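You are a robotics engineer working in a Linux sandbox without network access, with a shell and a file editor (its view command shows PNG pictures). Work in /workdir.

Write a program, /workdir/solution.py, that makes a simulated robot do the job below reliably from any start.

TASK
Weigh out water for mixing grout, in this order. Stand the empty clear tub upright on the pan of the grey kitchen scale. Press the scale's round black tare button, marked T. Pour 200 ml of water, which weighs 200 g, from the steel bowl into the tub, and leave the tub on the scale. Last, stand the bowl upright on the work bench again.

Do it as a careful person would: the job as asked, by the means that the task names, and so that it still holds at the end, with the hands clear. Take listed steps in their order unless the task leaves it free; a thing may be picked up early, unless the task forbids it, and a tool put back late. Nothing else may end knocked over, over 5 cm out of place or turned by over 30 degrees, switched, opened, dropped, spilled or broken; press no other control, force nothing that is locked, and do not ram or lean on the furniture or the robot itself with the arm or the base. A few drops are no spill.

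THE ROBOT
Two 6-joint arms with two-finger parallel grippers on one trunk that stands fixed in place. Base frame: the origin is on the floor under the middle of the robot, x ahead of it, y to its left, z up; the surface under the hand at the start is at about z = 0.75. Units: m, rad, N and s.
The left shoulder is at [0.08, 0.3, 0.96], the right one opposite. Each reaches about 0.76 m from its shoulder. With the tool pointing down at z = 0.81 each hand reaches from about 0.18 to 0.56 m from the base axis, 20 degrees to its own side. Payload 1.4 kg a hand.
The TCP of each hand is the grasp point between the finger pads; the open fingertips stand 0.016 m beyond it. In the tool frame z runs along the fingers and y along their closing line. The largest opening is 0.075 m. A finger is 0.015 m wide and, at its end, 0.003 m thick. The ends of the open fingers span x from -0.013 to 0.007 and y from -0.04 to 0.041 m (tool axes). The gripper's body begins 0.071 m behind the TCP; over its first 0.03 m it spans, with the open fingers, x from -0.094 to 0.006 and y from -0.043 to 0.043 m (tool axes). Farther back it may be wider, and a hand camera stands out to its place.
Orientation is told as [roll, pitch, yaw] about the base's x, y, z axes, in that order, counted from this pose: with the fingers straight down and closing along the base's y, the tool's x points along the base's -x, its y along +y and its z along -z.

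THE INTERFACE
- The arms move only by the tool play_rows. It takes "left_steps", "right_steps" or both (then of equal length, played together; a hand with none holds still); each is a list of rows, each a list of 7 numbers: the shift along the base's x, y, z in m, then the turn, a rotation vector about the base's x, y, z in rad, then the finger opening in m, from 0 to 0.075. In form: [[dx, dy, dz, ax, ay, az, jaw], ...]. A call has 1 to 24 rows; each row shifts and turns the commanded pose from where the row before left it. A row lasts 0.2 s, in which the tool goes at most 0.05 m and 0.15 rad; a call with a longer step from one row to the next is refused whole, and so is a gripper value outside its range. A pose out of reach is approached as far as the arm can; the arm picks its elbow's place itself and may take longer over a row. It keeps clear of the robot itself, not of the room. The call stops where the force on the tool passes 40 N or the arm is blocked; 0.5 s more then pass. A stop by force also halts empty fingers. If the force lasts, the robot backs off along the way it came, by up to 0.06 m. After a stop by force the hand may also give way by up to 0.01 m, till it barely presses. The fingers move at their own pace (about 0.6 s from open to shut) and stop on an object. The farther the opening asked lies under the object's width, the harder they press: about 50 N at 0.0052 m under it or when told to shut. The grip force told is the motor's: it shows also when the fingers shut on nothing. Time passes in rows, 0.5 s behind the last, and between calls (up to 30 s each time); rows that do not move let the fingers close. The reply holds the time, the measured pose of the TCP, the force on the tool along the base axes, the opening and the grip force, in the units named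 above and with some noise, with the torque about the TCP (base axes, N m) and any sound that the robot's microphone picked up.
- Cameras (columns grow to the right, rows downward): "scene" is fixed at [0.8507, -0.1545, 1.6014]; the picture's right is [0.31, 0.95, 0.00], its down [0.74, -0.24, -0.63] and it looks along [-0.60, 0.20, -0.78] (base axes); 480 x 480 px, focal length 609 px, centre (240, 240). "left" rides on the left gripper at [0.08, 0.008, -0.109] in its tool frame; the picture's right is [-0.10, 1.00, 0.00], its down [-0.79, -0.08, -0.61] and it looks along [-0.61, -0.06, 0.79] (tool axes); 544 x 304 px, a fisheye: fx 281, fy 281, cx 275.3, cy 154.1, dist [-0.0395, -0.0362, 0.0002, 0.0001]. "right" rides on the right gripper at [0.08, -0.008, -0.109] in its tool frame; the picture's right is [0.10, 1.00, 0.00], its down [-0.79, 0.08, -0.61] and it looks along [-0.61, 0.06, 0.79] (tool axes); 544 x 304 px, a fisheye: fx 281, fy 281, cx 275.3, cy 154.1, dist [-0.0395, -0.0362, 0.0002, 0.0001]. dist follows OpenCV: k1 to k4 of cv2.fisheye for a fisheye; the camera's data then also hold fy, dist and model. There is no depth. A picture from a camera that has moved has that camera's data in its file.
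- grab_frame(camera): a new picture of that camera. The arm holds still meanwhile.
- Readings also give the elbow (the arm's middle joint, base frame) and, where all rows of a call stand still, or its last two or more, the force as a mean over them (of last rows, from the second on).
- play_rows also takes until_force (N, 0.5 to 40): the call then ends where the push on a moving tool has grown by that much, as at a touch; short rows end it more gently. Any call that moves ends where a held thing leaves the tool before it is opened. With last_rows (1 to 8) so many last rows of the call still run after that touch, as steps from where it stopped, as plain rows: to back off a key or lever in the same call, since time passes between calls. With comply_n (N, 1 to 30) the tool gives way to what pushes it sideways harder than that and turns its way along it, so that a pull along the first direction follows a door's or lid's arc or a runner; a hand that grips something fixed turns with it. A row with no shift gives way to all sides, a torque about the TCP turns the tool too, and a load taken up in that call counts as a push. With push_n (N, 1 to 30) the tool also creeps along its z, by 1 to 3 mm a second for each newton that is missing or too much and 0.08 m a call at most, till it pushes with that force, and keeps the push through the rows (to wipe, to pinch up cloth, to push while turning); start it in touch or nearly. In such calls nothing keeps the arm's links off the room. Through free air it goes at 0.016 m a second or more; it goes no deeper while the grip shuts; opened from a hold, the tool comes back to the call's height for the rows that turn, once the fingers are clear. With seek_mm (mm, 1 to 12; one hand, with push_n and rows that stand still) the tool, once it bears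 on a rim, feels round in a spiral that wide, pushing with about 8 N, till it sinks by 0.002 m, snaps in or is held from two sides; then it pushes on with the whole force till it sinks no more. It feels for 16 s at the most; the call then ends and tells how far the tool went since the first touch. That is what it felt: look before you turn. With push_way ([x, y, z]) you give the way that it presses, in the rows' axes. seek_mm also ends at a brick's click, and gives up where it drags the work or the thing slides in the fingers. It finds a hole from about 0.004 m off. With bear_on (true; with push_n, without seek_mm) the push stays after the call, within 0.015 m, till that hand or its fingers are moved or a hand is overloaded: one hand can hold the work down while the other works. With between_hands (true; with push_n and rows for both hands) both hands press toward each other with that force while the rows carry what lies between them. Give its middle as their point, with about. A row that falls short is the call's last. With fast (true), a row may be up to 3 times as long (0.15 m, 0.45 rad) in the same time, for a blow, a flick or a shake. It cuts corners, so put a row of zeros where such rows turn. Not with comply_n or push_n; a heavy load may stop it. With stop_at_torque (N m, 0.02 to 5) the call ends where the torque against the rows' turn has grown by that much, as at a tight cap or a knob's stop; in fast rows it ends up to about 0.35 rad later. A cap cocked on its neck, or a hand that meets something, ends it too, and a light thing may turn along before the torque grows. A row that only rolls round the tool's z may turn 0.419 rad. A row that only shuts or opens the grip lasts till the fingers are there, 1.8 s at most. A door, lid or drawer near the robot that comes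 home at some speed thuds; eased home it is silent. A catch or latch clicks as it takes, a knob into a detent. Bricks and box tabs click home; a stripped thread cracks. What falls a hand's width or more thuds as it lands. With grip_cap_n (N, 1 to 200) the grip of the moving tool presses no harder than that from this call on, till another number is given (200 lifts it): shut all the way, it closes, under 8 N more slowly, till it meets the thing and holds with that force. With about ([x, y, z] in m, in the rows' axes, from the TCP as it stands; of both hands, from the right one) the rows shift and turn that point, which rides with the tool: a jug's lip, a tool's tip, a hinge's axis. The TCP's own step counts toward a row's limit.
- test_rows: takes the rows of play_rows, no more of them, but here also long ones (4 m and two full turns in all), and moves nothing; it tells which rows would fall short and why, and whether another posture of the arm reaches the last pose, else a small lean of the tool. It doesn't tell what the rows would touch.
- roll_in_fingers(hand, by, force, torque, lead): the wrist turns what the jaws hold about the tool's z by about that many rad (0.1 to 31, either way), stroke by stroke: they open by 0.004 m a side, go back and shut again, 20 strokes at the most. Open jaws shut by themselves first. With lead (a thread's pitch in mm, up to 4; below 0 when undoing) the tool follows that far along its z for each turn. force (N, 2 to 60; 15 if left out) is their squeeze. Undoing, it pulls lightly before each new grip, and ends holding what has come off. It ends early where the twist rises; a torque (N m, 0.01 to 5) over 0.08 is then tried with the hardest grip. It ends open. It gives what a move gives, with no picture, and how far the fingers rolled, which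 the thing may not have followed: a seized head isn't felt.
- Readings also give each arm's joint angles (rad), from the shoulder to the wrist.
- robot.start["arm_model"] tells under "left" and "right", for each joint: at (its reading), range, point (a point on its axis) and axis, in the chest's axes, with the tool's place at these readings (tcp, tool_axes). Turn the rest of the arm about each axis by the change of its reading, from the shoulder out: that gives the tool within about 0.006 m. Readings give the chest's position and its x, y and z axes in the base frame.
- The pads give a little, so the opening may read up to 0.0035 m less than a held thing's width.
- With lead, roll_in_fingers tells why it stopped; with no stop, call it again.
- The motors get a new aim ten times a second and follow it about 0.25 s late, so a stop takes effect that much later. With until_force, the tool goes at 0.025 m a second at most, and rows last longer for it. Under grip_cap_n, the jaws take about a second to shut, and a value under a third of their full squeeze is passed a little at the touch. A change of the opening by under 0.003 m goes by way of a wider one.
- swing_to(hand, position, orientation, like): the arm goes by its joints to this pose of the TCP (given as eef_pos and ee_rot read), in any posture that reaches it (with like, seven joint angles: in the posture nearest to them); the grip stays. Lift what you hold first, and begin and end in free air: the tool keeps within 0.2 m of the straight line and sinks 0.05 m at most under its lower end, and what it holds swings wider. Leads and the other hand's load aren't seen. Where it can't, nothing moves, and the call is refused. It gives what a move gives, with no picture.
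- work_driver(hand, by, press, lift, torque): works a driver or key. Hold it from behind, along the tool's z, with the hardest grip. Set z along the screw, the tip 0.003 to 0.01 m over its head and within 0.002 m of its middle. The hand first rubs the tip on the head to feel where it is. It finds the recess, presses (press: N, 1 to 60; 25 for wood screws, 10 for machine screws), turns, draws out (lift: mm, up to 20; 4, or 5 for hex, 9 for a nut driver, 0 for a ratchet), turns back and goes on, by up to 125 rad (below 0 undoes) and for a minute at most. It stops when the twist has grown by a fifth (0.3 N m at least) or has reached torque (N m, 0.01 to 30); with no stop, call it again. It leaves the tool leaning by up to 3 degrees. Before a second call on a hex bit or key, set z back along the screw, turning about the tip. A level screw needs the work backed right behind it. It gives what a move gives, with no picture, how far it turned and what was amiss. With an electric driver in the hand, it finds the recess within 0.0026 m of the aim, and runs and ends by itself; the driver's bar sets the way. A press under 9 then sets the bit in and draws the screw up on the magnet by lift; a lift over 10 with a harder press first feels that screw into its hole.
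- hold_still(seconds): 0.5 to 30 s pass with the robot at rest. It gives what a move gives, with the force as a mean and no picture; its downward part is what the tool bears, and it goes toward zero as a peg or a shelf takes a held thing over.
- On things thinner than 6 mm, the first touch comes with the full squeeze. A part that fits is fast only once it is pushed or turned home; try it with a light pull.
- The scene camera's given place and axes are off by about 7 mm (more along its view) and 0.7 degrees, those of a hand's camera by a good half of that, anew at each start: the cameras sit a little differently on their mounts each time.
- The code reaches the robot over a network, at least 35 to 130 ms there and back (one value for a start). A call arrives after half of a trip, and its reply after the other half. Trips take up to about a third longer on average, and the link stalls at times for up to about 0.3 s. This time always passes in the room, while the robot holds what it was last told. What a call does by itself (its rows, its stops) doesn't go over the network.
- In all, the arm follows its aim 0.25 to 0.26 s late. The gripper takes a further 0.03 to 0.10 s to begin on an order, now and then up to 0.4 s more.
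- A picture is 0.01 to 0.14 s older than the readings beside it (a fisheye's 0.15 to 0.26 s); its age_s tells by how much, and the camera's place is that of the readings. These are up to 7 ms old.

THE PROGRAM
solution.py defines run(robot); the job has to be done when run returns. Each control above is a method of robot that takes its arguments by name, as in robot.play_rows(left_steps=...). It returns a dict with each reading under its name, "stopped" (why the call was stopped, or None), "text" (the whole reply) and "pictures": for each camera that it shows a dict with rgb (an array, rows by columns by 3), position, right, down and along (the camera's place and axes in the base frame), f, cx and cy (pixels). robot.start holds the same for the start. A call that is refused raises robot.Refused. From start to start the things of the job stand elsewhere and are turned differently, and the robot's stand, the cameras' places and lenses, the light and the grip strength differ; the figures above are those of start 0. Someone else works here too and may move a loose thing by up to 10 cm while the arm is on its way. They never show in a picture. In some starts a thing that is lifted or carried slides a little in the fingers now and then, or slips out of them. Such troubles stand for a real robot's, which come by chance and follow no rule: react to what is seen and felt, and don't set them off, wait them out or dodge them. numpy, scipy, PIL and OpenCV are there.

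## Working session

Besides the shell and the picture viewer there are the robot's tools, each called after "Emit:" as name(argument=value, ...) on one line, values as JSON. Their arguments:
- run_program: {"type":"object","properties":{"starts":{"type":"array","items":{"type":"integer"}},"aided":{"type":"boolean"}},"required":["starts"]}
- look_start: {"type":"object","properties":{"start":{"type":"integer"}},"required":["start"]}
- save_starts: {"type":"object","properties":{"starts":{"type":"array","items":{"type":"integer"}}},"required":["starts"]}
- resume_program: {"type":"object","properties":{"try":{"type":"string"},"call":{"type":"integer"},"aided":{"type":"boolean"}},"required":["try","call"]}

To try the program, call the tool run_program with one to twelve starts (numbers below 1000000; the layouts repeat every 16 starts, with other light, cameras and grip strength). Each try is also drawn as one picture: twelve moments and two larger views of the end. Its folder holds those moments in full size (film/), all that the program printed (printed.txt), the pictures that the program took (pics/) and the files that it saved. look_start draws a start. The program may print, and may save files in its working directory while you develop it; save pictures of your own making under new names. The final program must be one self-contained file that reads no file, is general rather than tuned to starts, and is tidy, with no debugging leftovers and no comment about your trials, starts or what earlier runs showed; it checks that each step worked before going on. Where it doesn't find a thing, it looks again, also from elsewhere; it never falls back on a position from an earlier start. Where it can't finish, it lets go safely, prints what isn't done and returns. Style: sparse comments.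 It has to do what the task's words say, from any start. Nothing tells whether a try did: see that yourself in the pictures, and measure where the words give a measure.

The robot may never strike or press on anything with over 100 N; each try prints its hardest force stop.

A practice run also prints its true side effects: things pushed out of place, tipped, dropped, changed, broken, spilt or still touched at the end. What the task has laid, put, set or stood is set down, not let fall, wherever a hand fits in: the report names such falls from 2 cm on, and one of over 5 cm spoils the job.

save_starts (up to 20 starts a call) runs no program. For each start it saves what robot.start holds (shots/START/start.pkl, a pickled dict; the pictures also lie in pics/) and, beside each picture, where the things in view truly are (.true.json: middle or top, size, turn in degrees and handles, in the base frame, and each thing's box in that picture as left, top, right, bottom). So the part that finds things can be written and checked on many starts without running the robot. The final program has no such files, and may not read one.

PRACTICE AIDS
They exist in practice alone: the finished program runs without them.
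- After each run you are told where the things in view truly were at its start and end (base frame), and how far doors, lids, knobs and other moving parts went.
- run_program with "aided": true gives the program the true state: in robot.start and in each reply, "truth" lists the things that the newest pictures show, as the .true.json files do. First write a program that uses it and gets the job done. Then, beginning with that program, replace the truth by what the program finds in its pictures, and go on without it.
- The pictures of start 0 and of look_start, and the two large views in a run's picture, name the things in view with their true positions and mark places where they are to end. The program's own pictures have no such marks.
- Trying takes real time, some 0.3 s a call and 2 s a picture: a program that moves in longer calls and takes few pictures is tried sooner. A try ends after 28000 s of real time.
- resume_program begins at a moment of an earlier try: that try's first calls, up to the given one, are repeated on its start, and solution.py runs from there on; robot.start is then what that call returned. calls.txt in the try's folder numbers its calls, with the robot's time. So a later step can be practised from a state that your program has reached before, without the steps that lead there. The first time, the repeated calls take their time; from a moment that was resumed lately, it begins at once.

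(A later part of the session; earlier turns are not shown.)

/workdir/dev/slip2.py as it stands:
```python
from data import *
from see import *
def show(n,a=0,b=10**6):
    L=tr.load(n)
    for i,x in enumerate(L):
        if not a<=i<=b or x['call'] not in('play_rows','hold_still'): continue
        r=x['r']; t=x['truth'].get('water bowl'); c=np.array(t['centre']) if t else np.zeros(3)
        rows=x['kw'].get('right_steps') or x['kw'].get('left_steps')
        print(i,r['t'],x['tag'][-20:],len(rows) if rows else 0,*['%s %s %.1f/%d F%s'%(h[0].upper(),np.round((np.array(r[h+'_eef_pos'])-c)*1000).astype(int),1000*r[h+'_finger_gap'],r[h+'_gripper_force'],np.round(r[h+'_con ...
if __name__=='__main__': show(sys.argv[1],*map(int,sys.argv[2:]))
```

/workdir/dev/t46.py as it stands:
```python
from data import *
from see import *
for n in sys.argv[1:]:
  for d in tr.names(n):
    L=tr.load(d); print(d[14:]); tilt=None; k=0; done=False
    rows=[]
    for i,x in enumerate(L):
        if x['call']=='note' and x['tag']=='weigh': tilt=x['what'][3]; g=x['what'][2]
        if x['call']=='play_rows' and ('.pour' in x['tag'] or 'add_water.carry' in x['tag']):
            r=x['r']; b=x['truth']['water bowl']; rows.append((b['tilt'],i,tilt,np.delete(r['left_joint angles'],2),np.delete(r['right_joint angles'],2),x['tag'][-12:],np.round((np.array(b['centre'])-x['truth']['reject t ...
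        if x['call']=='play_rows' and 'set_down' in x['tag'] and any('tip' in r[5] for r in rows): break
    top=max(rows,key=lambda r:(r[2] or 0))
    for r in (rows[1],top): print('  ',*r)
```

Emit:
run_program(starts=[38,54,59,52,61,65,66,67], aided=true)

```text
start 38: the program ran to its end; ended at 283 s after 186 calls; force stops 0; side effects: none; picture: runs/029_start38/film.png
truly, at the start (base frame, m): reject tub middle [0.399, 0.267, 0.808], turned -134.0 degrees; kitchen scale pan top [0.488, -0.07, 0.768], turned -90.0 degrees; kitchen scale tare button middle [0.384, -0.125, 0.769], slid to -0.0 (shut 0.0, open 0.002); water bowl middle [0.369, -0.323, 0.795], turned -88.0 degrees; work bench top [0.648, 0.137, 0.75], turned -90.0 degrees; kitchen scale middle [0.47, -0.07, 0.759], turned -90.0 degrees; sponge middle [0.615, -0.425, 0.766]; mosaic sample board middle [0.645, -0.255, 0.756], turned -90.0 degrees; red cover mould middle [0.718, 0.235, 0.754], turned -90.0 degrees; marble tile middle [0.687, 0.489, 0.756], turned 97.0 degrees; marble tile middle [0.681, 0.54, 0.756], turned 7.0 degrees; marble tile middle [0.738, 0.495, 0.756], turned 97.0 degrees; marble tile middle [0.675, 0.591, 0.756], turned -83.0 degrees; marble tile middle [0.731, 0.546, 0.756], turned 97.0 degrees
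truly, at the end (base frame, m): reject tub middle [0.487, -0.068, 0.826], turned -92.0 degrees; kitchen scale pan top [0.488, -0.07, 0.768], turned -90.0 degrees; kitchen scale tare button middle [0.384, -0.125, 0.769], slid to -0.0 (shut 0.0, open 0.002); water bowl middle [0.385, -0.304, 0.795], turned -116.0 degrees; work bench top [0.648, 0.137, 0.75], turned -90.0 degrees; kitchen scale middle [0.47, -0.07, 0.759], turned -90.0 degrees; sponge middle [0.615, -0.425, 0.766]; mosaic sample board middle [0.645, -0.255, 0.756], turned -90.0 degrees; red cover mould middle [0.718, 0.235, 0.754], turned -90.0 degrees
truly, parts that move: kitchen scale tare button slides from 0 (shut) to 2 (open) mm: -0 at the start, -0 to 1.9 on the way, -0 at the end
The scale shows 199 g.

start 54: the program ran to its end; ended at 183 s after 132 calls; force stops 0; side effects: none; picture: runs/029_start54/film.png
truly, at the start (base frame, m): reject tub middle [0.399, 0.267, 0.808], turned -134.0 degrees; kitchen scale pan top [0.488, -0.07, 0.768], turned -90.0 degrees; kitchen scale tare button middle [0.384, -0.125, 0.769], slid to -0.0 (shut 0.0, open 0.002); water bowl middle [0.369, -0.323, 0.795], turned -88.0 degrees; work bench top [0.648, 0.137, 0.75], turned -90.0 degrees; kitchen scale middle [0.47, -0.07, 0.759], turned -90.0 degrees; sponge middle [0.615, -0.425, 0.766]; mosaic sample board middle [0.645, -0.255, 0.756], turned -90.0 degrees; red cover mould middle [0.718, 0.235, 0.754], turned -90.0 degrees; marble tile middle [0.687, 0.489, 0.756], turned 97.0 degrees; marble tile middle [0.681, 0.54, 0.756], turned 7.0 degrees; marble tile middle [0.738, 0.495, 0.756], turned 97.0 degrees; marble tile middle [0.675, 0.591, 0.756], turned -83.0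 degrees; marble tile middle [0.731, 0.546, 0.756], turned 97.0 degrees
truly, at the end (base frame, m): reject tub middle [0.485, -0.07, 0.826], turned -90.0 degrees; kitchen scale pan top [0.488, -0.07, 0.768], turned -90.0 degrees; kitchen scale tare button middle [0.384, -0.125, 0.769], slid to -0.0 (shut 0.0, open 0.002); water bowl middle [0.376, -0.328, 0.795], turned -92.0 degrees; work bench top [0.648, 0.137, 0.75], turned -90.0 degrees; kitchen scale middle [0.47, -0.07, 0.759], turned -90.0 degrees; sponge middle [0.615, -0.425, 0.766]; mosaic sample board middle [0.645, -0.255, 0.756], turned -90.0 degrees; red cover mould middle [0.718, 0.235, 0.754], turned -90.0 degrees
truly, parts that move: kitchen scale tare button slides from 0 (shut) to 2 (open) mm: -0 at the start, -0 to 0.7 on the way, -0 at the end
The scale shows 199 g.

start 59: the program ran to its end; ended at 211 s after 154 calls; force stops 0; side effects: none; picture: runs/029_start59/film.png
truly, at the start (base frame, m): reject tub middle [0.363, 0.233, 0.808], turned 49.0 degrees; kitchen scale pan top [0.438, -0.02, 0.768], turned -90.0 degrees; kitchen scale tare button middle [0.334, -0.075, 0.769], slid to -0.0 (shut 0.0, open 0.002); water bowl middle [0.379, -0.296, 0.795], turned 173.0 degrees; work bench top [0.598, 0.187, 0.75], turned -90.0 degrees; sponge middle [0.565, -0.375, 0.766]; mosaic sample board middle [0.595, -0.205, 0.756], turned -90.0 degrees; marble chip middle [0.515, -0.1, 0.752], turned 120.0 degrees; red cover mould middle [0.668, 0.285, 0.754], turned -90.0 degrees; kitchen scale middle [0.42, -0.02, 0.759], turned -90.0 degrees; marble tile middle [0.637, 0.539, 0.756], turned 97.0 degrees; marble tile middle [0.631, 0.59, 0.756], turned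 7.0 degrees; marble tile middle [0.688, 0.545, 0.756], turned 97.0 degrees; marble tile middle [0.625, 0.641, 0.756], turned -83.0 degrees; marble tile middle [0.681, 0.596, 0.756], turned 97.0 degrees; marble tile middle [0.739, 0.551, 0.756], turned 7.0 degrees
truly, at the end (base frame, m): reject tub middle [0.437, -0.02, 0.826], turned 89.0 degrees; kitchen scale pan top [0.438, -0.02, 0.768], turned -90.0 degrees; kitchen scale tare button middle [0.334, -0.075, 0.769], slid to -0.0 (shut 0.0, open 0.002); water bowl middle [0.376, -0.253, 0.795], turned 167.0 degrees; work bench top [0.598, 0.187, 0.75], turned -90.0 degrees; kitchen scale middle [0.42, -0.02, 0.759], turned -90.0 degrees; sponge middle [0.565, -0.375, 0.766]; mosaic sample board middle [0.595, -0.205, 0.756], turned -90.0 degrees; red cover mould middle [0.668, 0.285, 0.754], turned -90.0 degrees
truly, parts that move: kitchen scale tare button slides from 0 (shut) to 2 (open) mm: -0 at the start, -0 to 2 on the way, -0 at the end
The scale shows 199 g.

start 52: the program ran to its end; ended at 215 s after 144 calls; force stops 0; side effects: none; picture: runs/029_start52/film.png
truly, at the start (base frame, m): reject tub middle [0.455, 0.301, 0.808], turned 71.0 degrees; kitchen scale pan top [0.538, -0.02, 0.768], turned -90.0 degrees; kitchen scale tare button middle [0.434, -0.075, 0.769], slid to -0.0 (shut 0.0, open 0.002); water bowl middle [0.423, -0.332, 0.795], turned 175.0 degrees; work bench top [0.698, 0.187, 0.75], turned -90.0 degrees; sponge middle [0.665, -0.375, 0.766]; kitchen scale middle [0.52, -0.02, 0.759], turned -90.0 degrees; mosaic sample board middle [0.695, -0.205, 0.756], turned -90.0 degrees; red cover mould middle [0.768, 0.285, 0.754], turned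 -90.0 degrees; marble tile middle [0.737, 0.539, 0.756], turned 97.0 degrees
truly, at the end (base frame, m): reject tub middle [0.538, -0.019, 0.826], turned 89.0 degrees; kitchen scale pan top [0.538, -0.02, 0.768], turned -90.0 degrees; kitchen scale tare button middle [0.434, -0.075, 0.769], slid to -0.0 (shut 0.0, open 0.002); water bowl middle [0.404, -0.273, 0.795], turned 172.0 degrees; work bench top [0.698, 0.187, 0.75], turned -90.0 degrees; kitchen scale middle [0.52, -0.02, 0.759], turned -90.0 degrees; red cover mould middle [0.768, 0.285, 0.754], turned -90.0 degrees; sponge middle [0.665, -0.375, 0.766]; mosaic sample board middle [0.695, -0.205, 0.756], turned -90.0 degrees
truly, parts that move: kitchen scale tare button slides from 0 (shut) to 2 (open) mm: -0 at the start, -0 to 1.7 on the way, -0 at the end
The scale shows 200 g.

start 61: the program ran to its end; ended at 211 s after 157 calls; force stops 0; side effects: none; picture: runs/029_start61/film.png
truly, at the start (base frame, m): reject tub middle [0.353, 0.166, 0.808], turned 106.0 degrees; kitchen scale pan top [0.438, -0.07, 0.768], turned -90.0 degrees; kitchen scale tare button middle [0.334, -0.125, 0.769], slid to -0.0 (shut 0.0, open 0.002); water bowl middle [0.336, -0.299, 0.795], turned -6.0 degrees; work bench top [0.598, 0.137, 0.75], turned -90.0 degrees; mosaic sample board middle [0.595, -0.255, 0.756], turned -90.0 degrees; sponge middle [0.565, -0.425, 0.766]; kitchen scale middle [0.42, -0.07, 0.759], turned -90.0 degrees; red cover mould middle [0.668, 0.235, 0.754], turned -90.0 degrees; marble tile middle [0.637, 0.489, 0.756], turned 97.0 degrees; marble tile middle [0.631, 0.54, 0.756], turned 7.0 degrees; marble tile middle [0.688, 0.495, 0.756], turned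 97.0 degrees; marble tile middle [0.625, 0.591, 0.756], turned -83.0 degrees; marble tile middle [0.681, 0.546, 0.756], turned 97.0 degrees; marble chip middle [0.74, -0.105, 0.752], turned -90.0 degrees; marble tile middle [0.739, 0.501, 0.756], turned 7.0 degrees
truly, at the end (base frame, m): reject tub middle [0.434, -0.067, 0.826], turned 90.0 degrees; kitchen scale pan top [0.438, -0.07, 0.768], turned -90.0 degrees; kitchen scale tare button middle [0.334, -0.125, 0.769], slid to -0.0 (shut 0.0, open 0.002); water bowl middle [0.378, -0.327, 0.795], turned -12.0 degrees; work bench top [0.598, 0.137, 0.75], turned -90.0 degrees; kitchen scale middle [0.42, -0.07, 0.759], turned -90.0 degrees; sponge middle [0.565, -0.425, 0.766]; mosaic sample board middle [0.595, -0.255, 0.756], turned -90.0 degrees; red cover mould middle [0.668, 0.235, 0.754], turned -90.0 degrees
truly, parts that move: kitchen scale tare button slides from 0 (shut) to 2 (open) mm: -0 at the start, -0 to 1.6 on the way, -0 at the end
The scale shows 201 g.

start 65: the program ran to its end; ended at 206 s after 156 calls; force stops 0; side effects: none; picture: runs/029_start65/film.png
truly, at the start (base frame, m): reject tub middle [0.35, 0.229, 0.808], turned -119.0 degrees; kitchen scale pan top [0.438, -0.02, 0.768], turned -90.0 degrees; kitchen scale tare button middle [0.334, -0.075, 0.769], slid to -0.0 (shut 0.0, open 0.002); water bowl middle [0.354, -0.302, 0.795], turned -131.0 degrees; work bench top [0.598, 0.187, 0.75], turned -90.0 degrees; sponge middle [0.565, -0.375, 0.766]; mosaic sample board middle [0.595, -0.205, 0.756], turned -90.0 degrees; red cover mould middle [0.668, 0.285, 0.754], turned -90.0 degrees; kitchen scale middle [0.42, -0.02, 0.759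], turned -90.0 degrees; marble tile middle [0.637, 0.539, 0.756], turned 97.0 degrees; marble tile middle [0.631, 0.59, 0.756], turned 7.0 degrees; marble tile middle [0.688, 0.545, 0.756], turned 97.0 degrees; marble tile middle [0.625, 0.641, 0.756], turned -83.0 degrees; marble tile middle [0.681, 0.596, 0.756], turned 97.0 degrees; marble chip middle [0.74, -0.055, 0.752], turned -90.0 degrees; marble tile middle [0.739, 0.551, 0.756], turned 7.0 degrees
truly, at the end (base frame, m): reject tub middle [0.437, -0.019, 0.826], turned -91.0 degrees; kitchen scale pan top [0.438, -0.02, 0.768], turned -90.0 degrees; kitchen scale tare button middle [0.334, -0.075, 0.769], slid to -0.0 (shut 0.0, open 0.002); water bowl middle [0.387, -0.267, 0.795], turned -149.0 degrees; work bench top [0.598, 0.187, 0.75], turned -90.0 degrees; kitchen scale middle [0.42, -0.02, 0.759], turned -90.0 degrees; sponge middle [0.565, -0.375, 0.766]; red cover mould middle [0.668, 0.285, 0.754], turned -90.0 degrees; mosaic sample board middle [0.595, -0.205, 0.756], turned -90.0 degrees
truly, parts that move: kitchen scale tare button slides from 0 (shut) to 2 (open) mm: -0 at the start, -0 to 1.7 on the way, -0 at the end
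The scale shows 199 g.

start 66: the program ran to its end; ended at 235 s after 179 calls; force stops 0; side effects: none; picture: runs/029_start66/film.png
truly, at the start (base frame, m): reject tub middle [0.357, 0.291, 0.808], turned -129.0 degrees; kitchen scale pan top [0.438, -0.02, 0.768], turned -90.0 degrees; kitchen scale tare button middle [0.334, -0.075, 0.769], slid to -0.0 (shut 0.0, open 0.002); water bowl middle [0.385, -0.295, 0.795], turned 9.0 degrees; work bench top [0.598, 0.187, 0.75], turned -90.0 degrees; sponge middle [0.565, -0.375, 0.766]; mosaic sample board middle [0.595, -0.205, 0.756], turned -90.0 degrees; marble chip middle [0.515, -0.1, 0.752], turned 120.0 degrees; red cover mould middle [0.668, 0.285, 0.754], turned -90.0 degrees; kitchen scale middle [0.42, -0.02, 0.759], turned -90.0 degrees; marble chip middle [0.725, -0.235, 0.752], turned -20.0 degrees; marble tile middle [0.637, 0.539, 0.756], turned 97.0 degrees; marble tile middle [0.631, 0.59, 0.756], turned 7.0 degrees; marble tile middle [0.688, 0.545, 0.756], turned 97.0 degrees; marble tile middle [0.625, 0.641, 0.756], turned -83.0 degrees; marble tile middle [0.681, 0.596, 0.756], turned 97.0 degrees
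truly, at the end (base frame, m): reject tub middle [0.432, -0.018, 0.826], turned -89.0 degrees; kitchen scale pan top [0.438, -0.02, 0.768], turned -90.0 degrees; kitchen scale tare button middle [0.334, -0.075, 0.769], slid to -0.0 (shut 0.0, open 0.002); water bowl middle [0.396, -0.255, 0.795], turned -1.0 degrees; work bench top [0.598, 0.187, 0.75], turned -90.0 degrees; kitchen scale middle [0.42, -0.02, 0.759], turned -90.0 degrees; sponge middle [0.565, -0.375, 0.766]; mosaic sample board middle [0.595, -0.205, 0.756], turned -90.0 degrees; red cover mould middle [0.668, 0.285, 0.754], turned -90.0 degrees
truly, parts that move: kitchen scale tare button slides from 0 (shut) to 2 (open) mm: -0 at the start, -0 to 1.1 on the way, -0 at the end
The scale shows 200 g.

start 67: the program ran to its end; ended at 205 s after 152 calls; force stops 0; side effects: none; picture: runs/029_start67/film.png
truly, at the start (base frame, m): reject tub middle [0.337, 0.205, 0.808], turned 121.0 degrees; kitchen scale pan top [0.438, -0.02, 0.768], turned -90.0 degrees; kitchen scale tare button middle [0.334, -0.075, 0.769], slid to -0.0 (shut 0.0, open 0.002); water bowl middle [0.357, -0.229, 0.795], turned 171.0 degrees; work bench top [0.598, 0.187, 0.75], turned -90.0 degrees; sponge middle [0.565, -0.375, 0.766]; mosaic sample board middle [0.595, -0.205, 0.756], turned -90.0 degrees; marble chip middle [0.515, -0.1, 0.752], turned 120.0 degrees; red cover mould middle [0.668, 0.285, 0.754], turned -90.0 degrees; kitchen scale middle [0.42, -0.02, 0.759], turned -90.0 degrees; marble tile middle [0.637, 0.539, 0.756], turned 97.0 degrees; marble tile middle [0.631, 0.59, 0.756], turned 7.0 degrees; marble tile middle [0.688, 0.545, 0.756], turned 97.0 degrees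; marble tile middle [0.625, 0.641, 0.756], turned -83.0 degrees; marble tile middle [0.681, 0.596, 0.756], turned 97.0 degrees; marble tile middle [0.739, 0.551, 0.756], turned 7.0 degrees
truly, at the end (base frame, m): reject tub middle [0.434, -0.018, 0.826], turned 89.0 degrees; kitchen scale pan top [0.438, -0.02, 0.768], turned -90.0 degrees; kitchen scale tare button middle [0.334, -0.075, 0.769], slid to -0.0 (shut 0.0, open 0.002); water bowl middle [0.374, -0.253, 0.795], turned 170.0 degrees; work bench top [0.598, 0.187, 0.75], turned -90.0 degrees; kitchen scale middle [0.42, -0.02, 0.759], turned -90.0 degrees; sponge middle [0.565, -0.375, 0.766]; mosaic sample board middle [0.595, -0.205, 0.756], turned -90.0 degrees; red cover mould middle [0.668, 0.285, 0.754], turned -90.0 degrees
truly, parts that move: kitchen scale tare button slides from 0 (shut) to 2 (open) mm: -0 at the start, -0 to 2 on the way, -0 at the end
The scale shows 202 g.
```

```bash
cd /workdir/dev; python rep.py 29 2>&1 | grep -E "^==|upset|  !|^pour|sight_bowl" | grep -v "heard: click" | cut -c1-420; python t46.py 29; python slip2.py 29.38 80 135; python slip2.py 29.65 100 240 | grep -v "tip.turn" 
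```

```text
== 029_start38
76 92.5 finish.take_bowl.sight_bowl | scale | bowl ['left75'] [[80]] 80(11 9 -19) at [ 0.369 -0.323] 0
78 92.5 finish.take_bowl.sight_bowl | scale | bowl ['right77'] [[86]] 85(-1 13 2) at [ 0.369 -0.323] 0
  ! 85 106.8 finish.work.add_water.carry ['stopped in row 13 (right hand): the held thing left the tool; the commanded pose is now the measured one']
  ! 93 135.7 finish.work.add_water.set_down ['stops so far: 1', 'stopped in row 24 (left hand): the arm was blocked; the commanded pose is now the measured one']
  ! 94 138.1 finish.work.add_water.set_down ['stops so far: 1']
  ! 95 139.0 finish.work.add_water.set_down ['stops so far: 1']
96 139.0 upset ["the bowl can't be carried on"]
  ! 97 141.4 finish.work.stand_tub.watch.rise ['stops so far: 1']
  ! 100 145.7 finish.work.stand_tub.watch.rise ['stops so far: 1']
  ! 101 148.4 finish.work.stand_tub.watch ['stops so far: 1']
  ! 109 158.2 finish.work.watch ['stops so far: 1']
  ! 119 164.7 finish.work.add_water.draw_bowl_near.take_bowl ['stops so far: 1']
  ! 120 165.9 finish.work.add_water.draw_bowl_near.take_bowl ['stops so far: 1']
122 165.9 finish.draw_bowl_near.take_bowl.sight_bowl | scale | bowl ['right121'] [[82]] 82(5 10 -5) at [ 0.37  -0.352] 0
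  ! 123 168.1 finish.work.add_water.draw_bowl_near.take_bowl ['stops so far: 1']
  ! 124 170.4 finish.work.add_water.draw_bowl_near.take_bowl ['stops so far: 1']
  ! 125 171.4 finish.work.add_water.draw_bowl_near.take_bowl ['stops so far: 1']
  ! 126 172.5 finish.work.add_water.draw_bowl_near.take_bowl ['stops so far: 1']
  ! 127 174.1 finish.work.add_water.draw_bowl_near.carry ['stops so far: 1']
  ! 128 175.2 finish.work.add_water.draw_bowl_near.carry ['stops so far: 1']
  ! 129 176.8 finish.work.add_water.draw_bowl_near.set_down.<genexpr> ['stops so far: 1']
  ! 130 178.2 finish.work.add_water.draw_bowl_near.set_down.<genexpr> ['stops so far: 1']
  ! 131 181.1 finish.work.add_water.draw_bowl_near.set_down ['stops so far: 1']
  ! 132 183.1 finish.work.add_water.draw_bowl_near.set_down ['stops so far: 1']
  ! 133 185.2 finish.work.add_water.draw_bowl_near.watch.rise ['stops so far: 1']
  ! 134 187.0 finish.work.add_water.draw_bowl_near.watch ['stops so far: 1']
  ! 143 194.7 finish.work.add_water.take_bowl ['stops so far: 1']
  ! 144 195.9 finish.work.add_water.take_bowl ['stops so far: 1']
146 195.9 finish.take_bowl.sight_bowl | scale | bowl ['left145'] [[73]] 72(10 9 -19) at [ 0.377 -0.301] 0
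148 195.9 finish.take_bowl.sight_bowl | scale | bowl ['right147'] [[83]] 83(-2 12 2) at [ 0.377 -0.301] 0
  ! 149 199.5 finish.work.add_water.take_bowl ['stops so far: 1']
  ! 150 201.8 finish.work.add_water.take_bowl ['stops so far: 1']
  ! 151 203.0 finish.work.add_water.take_bowl ['stops so far: 1']
  ! 152 203.9 finish.work.add_water.take_bowl ['stops so far: 1']
  ! 153 206.1 finish.work.add_water.carry ['stops so far: 1']
  ! 154 207.5 finish.work.add_water.carry ['stops so far: 1']
  ! 155 210.7 finish.work.add_water.carry ['stops so far: 1']
  ! 156 211.5 finish.work.add_water.carry ['stops so far: 1']
  ! 159 217.7 finish.work.add_water.carry ['stops so far: 1']
  ! 160 218.6 finish.work.add_water.carry ['stops so far: 1']
  ! 161 222.2 finish.work.add_water.pour.tip.turn ['stops so far: 1']
  ! 162 223.1 finish.work.add_water.pour.carry ['stops so far: 1']
  ! 163 224.1 finish.work.add_water.pour.carry ['stops so far: 1']
  ! 168 225.5 finish.work.add_water.pour.trickle.tip.turn ['stops so far: 1']
  ! 171 226.4 finish.work.add_water.pour.trickle.tip.turn ['stops so far: 1']
  ! 174 227.3 finish.work.add_water.pour.trickle.tip.turn ['stops so far: 1']
  ! 177 228.3 finish.work.add_water.pour.trickle.tip.turn ['stops so far: 1']
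  ! 180 229.2 finish.work.add_water.pour.trickle.tip.turn ['stops so far: 1']
  ! 183 230.1 finish.work.add_water.pour.trickle.tip.turn ['stops so far: 1']
  ! 186 231.0 finish.work.add_water.pour.trickle.tip.turn ['stops so far: 1']
  ! 189 232.1 finish.work.add_water.pour.trickle.tip.turn ['stops so far: 1']
  ! 192 233.0 finish.work.add_water.pour.trickle.tip.turn ['stops so far: 1']
  ! 195 234.0 finish.work.add_water.pour.trickle.tip.turn ['stops so far: 1']
  ! 198 235.0 finish.work.add_water.pour.trickle.tip.turn ['stops so far: 1']
  ! 201 235.9 finish.work.add_water.pour.trickle.tip.turn ['stops so far: 1']
  ! 204 237.0 finish.work.add_water.pour.trickle.tip.turn ['stops so far: 1']
  ! 207 237.9 finish.work.add_water.pour.trickle.tip.turn ['stops so far: 1']
  ! 210 238.9 finish.work.add_water.pour.trickle.tip.turn ['stops so far: 1']
  ! 213 239.8 finish.work.add_water.pour.trickle.tip.turn ['stops so far: 1']
  ! 216 240.8 finish.work.add_water.pour.trickle.tip.turn ['stops so far: 1']
  ! 219 241.7 finish.work.add_water.pour.trickle.tip.turn ['stops so far: 1']
  ! 222 242.9 finish.work.add_water.pour.tip.turn ['stops so far: 1']
  ! 223 245.5 finish.work.add_water.pour ['stops so far: 1']
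  ! 226 246.6 finish.work.add_water.pour.tip.turn ['stops so far: 1']
  ! 229 247.7 finish.work.add_water.pour.trickle.tip.turn ['stops so far: 1']
  ! 232 248.6 finish.work.add_water.pour.trickle.tip.turn ['stops so far: 1']
  ! 235 249.6 finish.work.add_water.pour.trickle.tip.turn ['stops so far: 1']
  ! 238 250.5 finish.work.add_water.pour.trickle.tip.turn ['stops so far: 1']
  ! 241 251.8 finish.work.add_water.pour.tip.turn ['stops so far: 1']
  ! 242 254.3 finish.work.add_water.pour ['stops so far: 1']
  ! 245 256.1 finish.work.add_water.pour.turn ['stops so far: 1']
  ! 246 258.2 finish.work.add_water.pour.turn ['stops so far: 1']
  ! 247 259.2 finish.work.add_water.set_down.<genexpr> ['stops so far: 1']
  ! 248 260.4 finish.work.add_water.set_down.<genexpr> ['stops so far: 1']
  ! 249 265.6 finish.work.add_water.set_down.<genexpr> ['stops so far: 1']
  ! 250 266.6 finish.work.add_water.set_down.<genexpr> ['stops so far: 1']
  ! 251 270.1 finish.work.add_water.set_down.<genexpr> ['stops so far: 1']
  ! 252 270.9 finish.work.add_water.set_down.<genexpr> ['stops so far: 1']
  ! 253 273.9 finish.work.add_water.set_down ['stops so far: 1']
  ! 254 275.0 finish.work.add_water.set_down ['stops so far: 1']
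  ! 255 277.4 finish.work.watch.rise ['stops so far: 1']
  ! 256 280.1 finish.work.watch.rise ['stops so far: 1']
  ! 257 282.9 finish.work.watch ['stops so far: 1']
pour t 224-254, worst likeness 0.93: 0@0.510 0 0 0@0.570 0 23 52@0.647 72 82 90@0.662 101 115 131@0.713 144 162 172@0.746 181 186 190@0.754 193 185 185@0.747 188 192 194@0.761 197@0.762 199@0.642
== 029_start52
78 93.8 finish.draw_bowl_near.take_bowl.sight_bowl | scale | bowl ['right77'] [[91]] 91(-4 4 -2) at [ 0.423 -0.332] 0
102 126.1 finish.take_bowl.sight_bowl | scale | bowl ['left101'] [[63]] 63(-10 -26 7) at [ 0.398 -0.256] 0
104 126.1 finish.take_bowl.sight_bowl | scale | bowl ['right103'] [[84]] 83(-4 3 -1) at [ 0.398 -0.256] 0
pour t 158-187, worst likeness 0.91: 24@0.510 31 40 44@0.521 60 75 94@0.573 112 130 146@0.611 160 176 190@0.631 184 184 184@0.624 187 189 192@0.641 195@0.644 198@0.646 200@0.526
== 029_start54
76 93.5 finish.take_bowl.sight_bowl | scale | bowl ['left75'] [[82]] 82(13 7 -15) at [ 0.369 -0.323] 0
78 93.5 finish.take_bowl.sight_bowl | scale | bowl ['right77'] [[95]] 94(-1 9 1) at [ 0.369 -0.323] 0
pour t 122-153, worst likeness 0.94: 0@0.510 0 0 0@0.570 21 56 73@0.620 84 91 108@0.659 128 147 161@0.697 170 177 188@0.711 193 185 185@0.700 186 187 190@0.722 194 195@0.727 198@0.729 199@0.609
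== 029_start59
85 96.2 finish.draw_bowl_near.take_bowl.sight_bowl | scale | bowl ['right84'] [[89]] 88(-3 4 3) at [ 0.379 -0.296] 0
109 125.0 finish.take_bowl.sight_bowl | scale | bowl ['left108'] [[80]] 79(-1 3 1) at [ 0.372 -0.25 ] 0
111 125.0 finish.take_bowl.sight_bowl | scale | bowl ['right110'] [[86]] 85(-2 3 3) at [ 0.372 -0.25 ] 0
pour t 153-182, worst likeness 0.94: 0@0.510 0 0 0@0.570 0 17 46@0.648 65 79 91@0.667 105 121 131@0.714 142 155 171@0.759 185 182 182@0.745 184 188 191@0.764 194@0.766 197@0.767 199@0.647
== 029_start61
79 90.8 finish.draw_bowl_near.take_bowl.sight_bowl | scale | bowl ['right78'] [[66]] 65(4 4 -16) at [ 0.336 -0.299] 0
103 120.6 finish.take_bowl.sight_bowl | scale | bowl ['left102'] [[77]] 77(12 -5 -5) at [ 0.366 -0.313] 0
105 120.6 finish.take_bowl.sight_bowl | scale | bowl ['right104'] [[70]] 69(3 5 -14) at [ 0.366 -0.313] 0
pour t 150-182, worst likeness 0.95: 0@0.510 0 0 0@0.570 20 54 78@0.620 89 97 109@0.652 128 146 161@0.695 172 181 187@0.706 194 186 186@0.697 188 191 192@0.713 195 196 196@0.720 198@0.724 199@0.728 201@0.608
== 029_start65
78 88.9 finish.draw_bowl_near.take_bowl.sight_bowl | scale | bowl ['right77'] [[84]] 83(3 10 -4) at [ 0.354 -0.302] 0
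102 118.1 finish.take_bowl.sight_bowl | scale | bowl ['left101'] [[81]] 80(-8 -19 -5) at [ 0.378 -0.253] 0
104 118.1 finish.take_bowl.sight_bowl | scale | bowl ['right103'] [[80]] 80(13 4 -5) at [ 0.378 -0.253] 0
pour t 146-178, worst likeness 0.94: 0@0.510 0 0 0@0.570 0 22 48@0.647 68 81 90@0.667 100 118 132@0.717 148 159 170@0.751 179 184 190@0.763 196 189 189@0.755 191 192 194@0.770 196@0.772 198@0.775 199@0.655
== 029_start66
108 119.3 finish.draw_bowl_near.take_bowl.sight_bowl | scale | bowl ['right107'] [[83]] 83(15 12 -12) at [ 0.385 -0.295] 0
132 148.4 finish.take_bowl.sight_bowl | scale | bowl ['left131'] [[81]] 80(0 -1 5) at [ 0.382 -0.251] 0
134 148.4 finish.take_bowl.sight_bowl | scale | bowl ['right133'] [[85]] 84(15 10 -12) at [ 0.382 -0.251] 0
pour t 176-207, worst likeness 0.95: 0@0.510 0 0 0@0.570 10 44 65@0.625 81 91 103@0.652 119 134 148@0.696 164 175 183@0.714 188 192 182@0.603 182 183 186@0.724 187 190 193@0.738 197@0.740 200@0.620
== 029_start67
78 91.0 finish.draw_bowl_near.take_bowl.sight_bowl | scale | bowl ['right77'] [[91]] 91(-5 5 3) at [ 0.357 -0.229] 0
102 120.2 finish.take_bowl.sight_bowl | scale | bowl ['left101'] [[80]] 80(-2 -1 5) at [ 0.371 -0.252] 0
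104 120.2 finish.take_bowl.sight_bowl | scale | bowl ['right103'] [[83]] 83(1 3 -6) at [ 0.371 -0.252] 0
pour t 148-177, worst likeness 0.95: 0@0.510 0 0 11@0.570 43 63 76@0.594 84 96 113@0.642 134 150 161@0.676 170 181 185@0.692 192 185 186@0.682 187 190 191@0.699 194 196@0.704 198@0.706 202@0.586
029_start38
   3 84 None [ 1.159  1.087  1.005  0.14   1.285 -0.459] [-0.482  0.086  2.351  0.222  1.225 -0.279] _water.carry [-116. -257.    3.]
   34 241 0.7623246449456976 [ 0.738  0.386  1.34   1.079  0.948 -0.468] [0.328 0.457 1.431 1.155 1.169 0.3  ] our.tip.turn [-125.   48.  127.]
029_start52
   3 110 None [ 1.133  0.93   1.192  0.089  1.279 -0.515] [-0.258  0.11   2.347  0.161  1.384 -0.023] _water.carry [-135. -256.    3.]
   34 182 0.645612234142669 [ 0.716  0.436  1.237  0.986  1.051 -0.389] [0.365 0.674 1.07  1.25  1.241 0.328] our.tip.turn [-119.   19.  129.]
029_start54
   3 84 None [ 1.164  1.119  0.937  0.171  1.299 -0.469] [-0.497  0.103  2.332  0.243  1.234 -0.265] _water.carry [-114. -261.    1.]
   34 168 0.7292706757011105 [ 0.754  0.346  1.429  0.972  0.977 -0.426] [0.34  0.408 1.524 1.096 1.189 0.396] our.tip.turn [-125.   51.  121.]
029_start59
   2 117 None [ 1.119  0.799  1.489 -0.031  1.234 -0.503] [-2.530e-01  2.000e-03  2.443e+00  1.640e-01  1.307e+00 -1.190e-01] _water.carry [ -66. -234.    4.]
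   34 198 0.7670411862990815 [ 0.703  0.199  1.513  1.19   0.902 -0.571] [0.487 0.316 1.613 1.002 1.169 0.552] our.tip.turn [-109.   51.  140.]
029_start61
   4 111 None [ 1.178  1.087  0.955  0.188  1.312 -0.442] [-0.473  0.14   2.374  0.164  1.234 -0.204] _water.carry [ -64. -260.   -1.]
   34 201 0.7277763727500569 [ 0.845  0.281  1.471  1.012  1.004 -0.374] [0.379 0.204 1.819 0.962 1.204 0.534] our.tip.turn [-113.   43.  127.]
029_start65
   8 110 None [ 1.136  0.88   1.342  0.007  1.307 -0.494] [-0.25   0.094  2.374  0.14   1.328 -0.089] _water.carry [ -59. -248.   -1.]
   35 200 0.7747674185463661 [ 0.756  0.229  1.504  1.117  0.974 -0.499] [0.48  0.344 1.653 0.937 1.199 0.571] our.tip.turn [-115.   42.  122.]
029_start66
   5 140 None [ 1.11   0.827  1.412  0.026  1.253 -0.513] [-0.215  0.124  2.384  0.087  1.333 -0.052] _water.carry [ -45. -238.    0.]
   34 227 0.739939933166249 [ 0.754  0.148  1.578  1.15   0.963 -0.527] [0.525 0.286 1.705 0.909 1.227 0.623] our.tip.turn [-117.   49.  133.]
029_start67
   2 110 None [ 1.136  0.805  1.459 -0.019  1.269 -0.503] [-0.258  0.038  2.447  0.133  1.302 -0.098] _water.carry [ -63. -239.    4.]
   34 194 0.706275772765247 [ 0.756  0.099  1.662  1.038  0.951 -0.52 ] [0.531 0.255 1.754 0.873 1.206 0.614] our.tip.turn [-119.   51.  131.]
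80 98.5 .add_water.take_bowl 9 L [-77   6   3] 75.0/0 F[-4  5  2] R [ -3 -75  15] 74.6/0 F[-1 -1  2] [ 0.369 -0.323  0.795] 0
81 99.5 .add_water.take_bowl 1 L [-73   2   4] 23.9/0 F[-3  5  3] R [ -3 -80  14] 24.3/0 F[ 1 -2  1] [ 0.368 -0.321  0.795] 0
82 100.5 .add_water.take_bowl 1 L [-75   5   5] 16.9/52 F[-2  3  4] R [ -7 -84  15] 14.8/51 F[-2 -3  2] [ 0.374 -0.322  0.795] 1
83 102.6 work.add_water.carry 8 L [-74   9   8] 16.5/52 F[ 0  0 -1] R [ -8 -83  18] 14.8/52 F[  1  -4 -11] [ 0.367 -0.325  0.814] 3
84 103.8 work.add_water.carry 3 L [-73   8   6] 16.2/52 F[-2  3 -2] R [ -8 -83  19] 14.8/52 F[  1  -2 -10] [ 0.371 -0.325  0.829] 3
85 106.8 work.add_water.carry 13 L [-68   5  29] 16.1/52 F[ 0 -2 -6] R [  35 -131  166] 0.0/36 F[ 2 -2  2] [ 0.303 -0.249  0.818] 19 stopped in row 13 (right hand): the held thing left the tool
86 111.0 r.set_down.<genexpr> 18 L [-69  10  28] 15.0/51 F[ 2 -5 -8] R [  29 -126  227] 30.1/0 F[ 0 -2 -3] [ 0.27  -0.179  0.838] 16
87 116.0 r.set_down.<genexpr> 22 L [-70  15  10] 15.0/52 F[ 2 -2 -7] R [ 14 -91 277] 30.1/0 F[ 0 -1 -3] [ 0.3   -0.253  0.927] 9
88 118.1 r.set_down.<genexpr> 8 L [-69  22   8] 14.5/52 F[ 0  2 -6] R [  8 -80 271] 30.1/0 F[ 0  0 -1] [ 0.333 -0.336  0.933] 13
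89 119.9 r.set_down.<genexpr> 5 L [-69  23   8] 14.4/52 F[ 3 -9 -5] R [  9 -72 291] 30.1/0 F[-2  1 -8] [ 0.33  -0.325  0.949] 13
90 123.4 r.set_down.<genexpr> 15 L [-70  19   8] 14.4/52 F[-3  5 -5] R [ 13 -88 279] 30.1/0 F[2 0 3] [ 0.366 -0.327  0.805] 14
91 124.4 r.set_down.<genexpr> 2 L [-70  21   5] 14.4/51 F[-8 16 -4] R [  7 -82 273] 30.1/0 F[ 1  0 -1] [ 0.372 -0.341  0.814] 16
92 129.8 k.add_water.set_down 24 L [-72  24   0] 14.4/52 F[-3  4  4] R [  1 -72 178] 30.1/0 F[2 0 3] [ 0.372 -0.341  0.802] 16
93 135.7 k.add_water.set_down 24 L [-72  24  -5] 14.4/51 F[ 1 -2  0] R [-19 -31  52] 30.1/0 F[0 0 0] [ 0.386 -0.368  0.803] 19 stops so far: 1 stopped in row 24 (left hand): the arm was blocked; the comm
94 138.1 k.add_water.set_down 9 L [-74  24  -7] 14.4/52 F[  7 -17  -3] R [-12 -36  51] 29.4/0 F[-3  4  6] [ 0.381 -0.352  0.803] 18 stops so far: 1
95 139.0 k.add_water.set_down 1 L [-77  39 -14] 50.4/0 F[ 3 -6 -1] R [-10 -34  47] 50.3/0 F[-1  2  1] [ 0.377 -0.36   0.801] 12 stops so far: 1
97 141.4 stand_tub.watch.rise 9 L [-76  42 131] 50.4/0 F[-1  6 -3] R [ -2 -44 149] 50.3/0 F[ 0  1 -2] [ 0.37  -0.352  0.795] 0 stops so far: 1
100 145.7 stand_tub.watch.rise 11 L [-79 349 183] 0.3/39 F[ 3 -4  2] R [ -2 -44 149] 50.3/0 F[ 1 -1  0] [ 0.37  -0.352  0.795] 0 stops so far: 1
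101 148.4 work.stand_tub.watch 11 L [  4 492 175] 0.3/40 F[-6  3 -3] R [-31  72 234] 0.2/40 F[-2 -1 -2] [ 0.37  -0.352  0.795] 0 stops so far: 1
109 158.2 finish.work.watch 2 L [  4 492 176] 0.3/39 F[-4  2 -2] R [-31  72 234] 0.2/39 F[-1 -1 -2] [ 0.37  -0.352  0.795] 0 stops so far: 1
119 164.7 _bowl_near.take_bowl 7 L [  5 492 176] 0.3/40 F[-4  1  0] R [-28 -84 124] 74.7/0 F[-5  5 -2] [ 0.37  -0.352  0.795] 0 stops so far: 1
120 165.9 _bowl_near.take_bowl 3 L [  5 492 176] 0.3/40 F[-4  2 -1] R [-24 -86  97] 74.7/0 F[1 1 1] [ 0.37  -0.352  0.795] 0 stops so far: 1
123 168.1 _bowl_near.take_bowl 4 L [  5 492 176] 0.3/39 F[-3  1 -2] R [  2 -86  73] 74.7/0 F[ 4 -4  0] [ 0.37  -0.352  0.795] 0 stops so far: 1
124 170.4 _bowl_near.take_bowl 9 L [  5 492 176] 0.3/40 F[-4  1 -2] R [  3 -79   9] 74.7/0 F[-1  0  2] [ 0.37  -0.352  0.795] 0 stops so far: 1
125 171.4 _bowl_near.take_bowl 1 L [  5 491 176] 0.3/40 F[-3  1 -1] R [  3 -80   8] 23.8/0 F[-1 -1  2] [ 0.37  -0.351  0.795] 0 stops so far: 1
126 172.5 _bowl_near.take_bowl 1 L [ -2 484 176] 0.3/39 F[-4  1  0] R [ -3 -83   8] 15.9/51 F[ 0 -2  2] [ 0.377 -0.344  0.795] 1 stops so far: 1
127 174.1 draw_bowl_near.carry 5 L [  9 485 174] 0.3/39 F[-3  1 -2] R [ -3 -83  11] 15.9/52 F[ 0  0 -7] [ 0.366 -0.345  0.797] 3 stops so far: 1
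128 175.2 draw_bowl_near.carry 3 L [  7 487 169] 0.3/40 F[-4  1 -1] R [ -3 -82  12] 15.9/51 F[  0  -1 -10] [ 0.368 -0.347  0.802] 3 stops so far: 1
129 176.8 r.set_down.<genexpr> 5 L [  5 444 168] 0.3/40 F[-2  1 -1] R [ -2 -81  13] 15.9/51 F[ 1 -2 -7] [ 0.37  -0.304  0.803] 4 stops so far: 1
130 178.2 r.set_down.<genexpr> 4 L [ -4 440 164] 0.3/39 F[-4  1 -1] R [ -4 -82  12] 15.9/52 F[ 1 -2 -8] [ 0.379 -0.3    0.807] 3 stops so far: 1
131 181.1 w_bowl_near.set_down 12 L [ -2 439 175] 0.3/40 F[-4  2  0] R [ -4 -83   8] 15.8/52 F[-2 -3  6] [ 0.377 -0.299  0.796] 2 stops so far: 1
132 183.1 w_bowl_near.set_down 1 L [ -2 441 176] 0.3/40 F[-2  1 -1] R [ -4 -81  10] 49.5/0 F[0 0 0] [ 0.377 -0.301  0.795] 0 stops so far: 1
133 185.2 bowl_near.watch.rise 8 L [ -2 441 176] 0.3/40 F[-3  1 -1] R [ -3 -80 150] 49.5/0 F[ 0  0 -3] [ 0.377 -0.301  0.795] 0 stops so far: 1
134 187.0 draw_bowl_near.watch 6 L [ -2 441 176] 0.3/40 F[-3  2  0] R [-38  21 233] 0.1/37 F[-2  0 -3] [ 0.377 -0.301  0.795] 0 stops so far: 1
100 118.1 .add_water.take_bowl 3 L [-72 114 111] 75.1/0 F[1 0 1] R [-26 -82  98] 74.9/0 F[-1  0  1] [ 0.378 -0.253  0.795] 0
105 121.9 .add_water.take_bowl 8 L [-104  -15   78] 75.1/0 F[-4 10  1] R [ 11 -93  73] 74.9/0 F[ 3  0 -1] [ 0.378 -0.253  0.795] 0
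106 124.3 .add_water.take_bowl 9 L [-96 -24  16] 75.1/0 F[-2  4  3] R [ 12 -84   8] 74.9/0 F[0 0 3] [ 0.378 -0.253  0.795] 0
107 125.4 .add_water.take_bowl 1 L [-80 -19  18] 23.8/0 F[0 2 2] R [ 18 -80   7] 24.0/0 F[0 0 2] [ 0.372 -0.257  0.795] 0
108 126.4 .add_water.take_bowl 1 L [-80 -15  20] 17.7/60 F[0 4 4] R [ 12 -80   8] 17.5/59 F[-2 -5  3] [ 0.379 -0.26   0.796] 1
109 128.5 work.add_water.carry 8 L [-77  -6  30] 16.2/59 F[-1  2 -2] R [  8 -79  18] 15.5/59 F[  0  -2 -10] [ 0.365 -0.265  0.802] 9
110 129.9 work.add_water.carry 4 L [-78  -6  25] 16.0/59 F[-2  8 -1] R [  8 -78  18] 15.5/59 F[  5  -3 -11] [ 0.378 -0.267  0.825] 8
111 133.1 work.add_water.carry 13 L [-77  -4  25] 16.0/60 F[ 1  1 -3] R [  9 -79  19] 15.5/60 F[ -2  -3 -10] [ 0.343 -0.248  0.959] 7
112 133.8 work.add_water.carry 1 L [-77  -4  24] 16.0/60 F[ 4 -5  0] R [  8 -79  19] 15.5/60 F[ 5 -6 -4] [ 0.341 -0.246  0.966] 7
115 140.0 work.add_water.carry 20 L [-75 -19  19] 15.5/59 F[ 3 -1 -4] R [ 22 -80  20] 15.5/60 F[-3 -3 -5] [0.325 0.023 0.976] 7
116 141.1 work.add_water.carry 2 L [-74 -18  17] 15.5/59 F[ 4 -4 -3] R [ 22 -80  19] 15.5/60 F[2 2 1] [0.327 0.024 0.977] 6
118 145.6 add_water.pour.carry 2 L [-61 -22  55] 15.4/60 F[-2  2 -8] R [ 27 -81  -2] 15.5/60 F[-8 -3 -4] [0.31  0.03  0.957] 26
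119 146.5 add_water.pour.carry 2 L [-60 -21  57] 15.4/59 F[-1  2 -7] R [ 26 -81  -2] 15.5/59 F[-3  1  1] [0.317 0.024 0.95 ] 27
179 168.1 .work.add_water.pour 0 L [-53 -23  64] 15.5/59 F[ 7 -2 -3] R [ 24 -80  -9] 15.4/59 F[2 0 2] [0.322 0.022 0.947] 35
201 177.6 .work.add_water.pour 0 L [-53 -24  64] 15.5/60 F[ 6 -2 -2] R [ 24 -81 -10] 15.4/59 F[2 1 1] [0.322 0.023 0.948] 35
204 179.4 .add_water.pour.turn 5 L [-64 -21  52] 14.7/60 F[ 7 -2 -2] R [ 24 -82   2] 15.4/59 F[1 2 0] [0.325 0.025 0.96 ] 22
205 181.7 .add_water.pour.turn 8 L [-78 -16  26] 14.7/59 F[ 8 -3 -1] R [ 20 -81  19] 15.4/59 F[0 3 1] [0.34  0.02  0.964] 7
206 182.6 r.set_down.<genexpr> 2 L [-77 -15  26] 14.7/60 F[-2  1 -6] R [ 20 -81  20] 15.4/60 F[-6  0 -2] [0.344 0.021 0.965] 7
207 183.6 r.set_down.<genexpr> 2 L [-78 -16  25] 14.7/59 F[ 9 -3  0] R [ 19 -80  21] 15.4/60 F[1 2 0] [0.342 0.021 0.964] 7
208 189.0 r.set_down.<genexpr> 24 L [-80  -1  30] 13.7/60 F[-1  6 -4] R [  2 -81  18] 15.2/60 F[-4  3 -5] [ 0.349 -0.248  0.964] 7
209 189.9 r.set_down.<genexpr> 2 L [-80  -2  32] 13.7/60 F[ 0  6 -3] R [  3 -81  19] 15.2/60 F[-2  2 -4] [ 0.344 -0.249  0.962] 6
210 193.5 r.set_down.<genexpr> 15 L [-82  -6  31] 13.7/60 F[-2  2  0] R [  3 -82  17] 15.2/59 F[-2  3 -1] [ 0.381 -0.264  0.81 ] 6
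211 194.2 r.set_down.<genexpr> 1 L [-82  -6  32] 13.6/60 F[-2  3  2] R [  3 -82  18] 15.2/60 F[-4  3 -2] [ 0.382 -0.266  0.806] 6
212 197.0 k.add_water.set_down 11 L [-85  -8  27] 13.7/60 F[ 3 -1  6] R [  3 -81  15] 15.1/60 F[-9 -3 13] [ 0.394 -0.264  0.798] 6
213 198.1 k.add_water.set_down 1 L [-99  -8  23] 49.7/0 F[0 1 4] R [ -4 -70   4] 50.4/0 F[-1 -2  2] [ 0.394 -0.269  0.795] 0
214 200.3 nish.work.watch.rise 8 L [-99  -2 142] 49.4/0 F[ 0  0 -3] R [  0 -71 148] 50.4/0 F[-1  0 -2] [ 0.387 -0.267  0.795] 0
215 203.0 nish.work.watch.rise 11 L [-97 265 183] 0.0/46 F[ 2 -2 -1] R [  0 -70 148] 50.4/0 F[ 0  0 -2] [ 0.387 -0.267  0.795] 0
216 205.8 finish.work.watch 11 L [-55 464 174] 0.0/45 F[-6  2 -2] R [-100   42  231] 0.4/29 F[-2 -1 -2] [ 0.387 -0.267  0.795] 0
```

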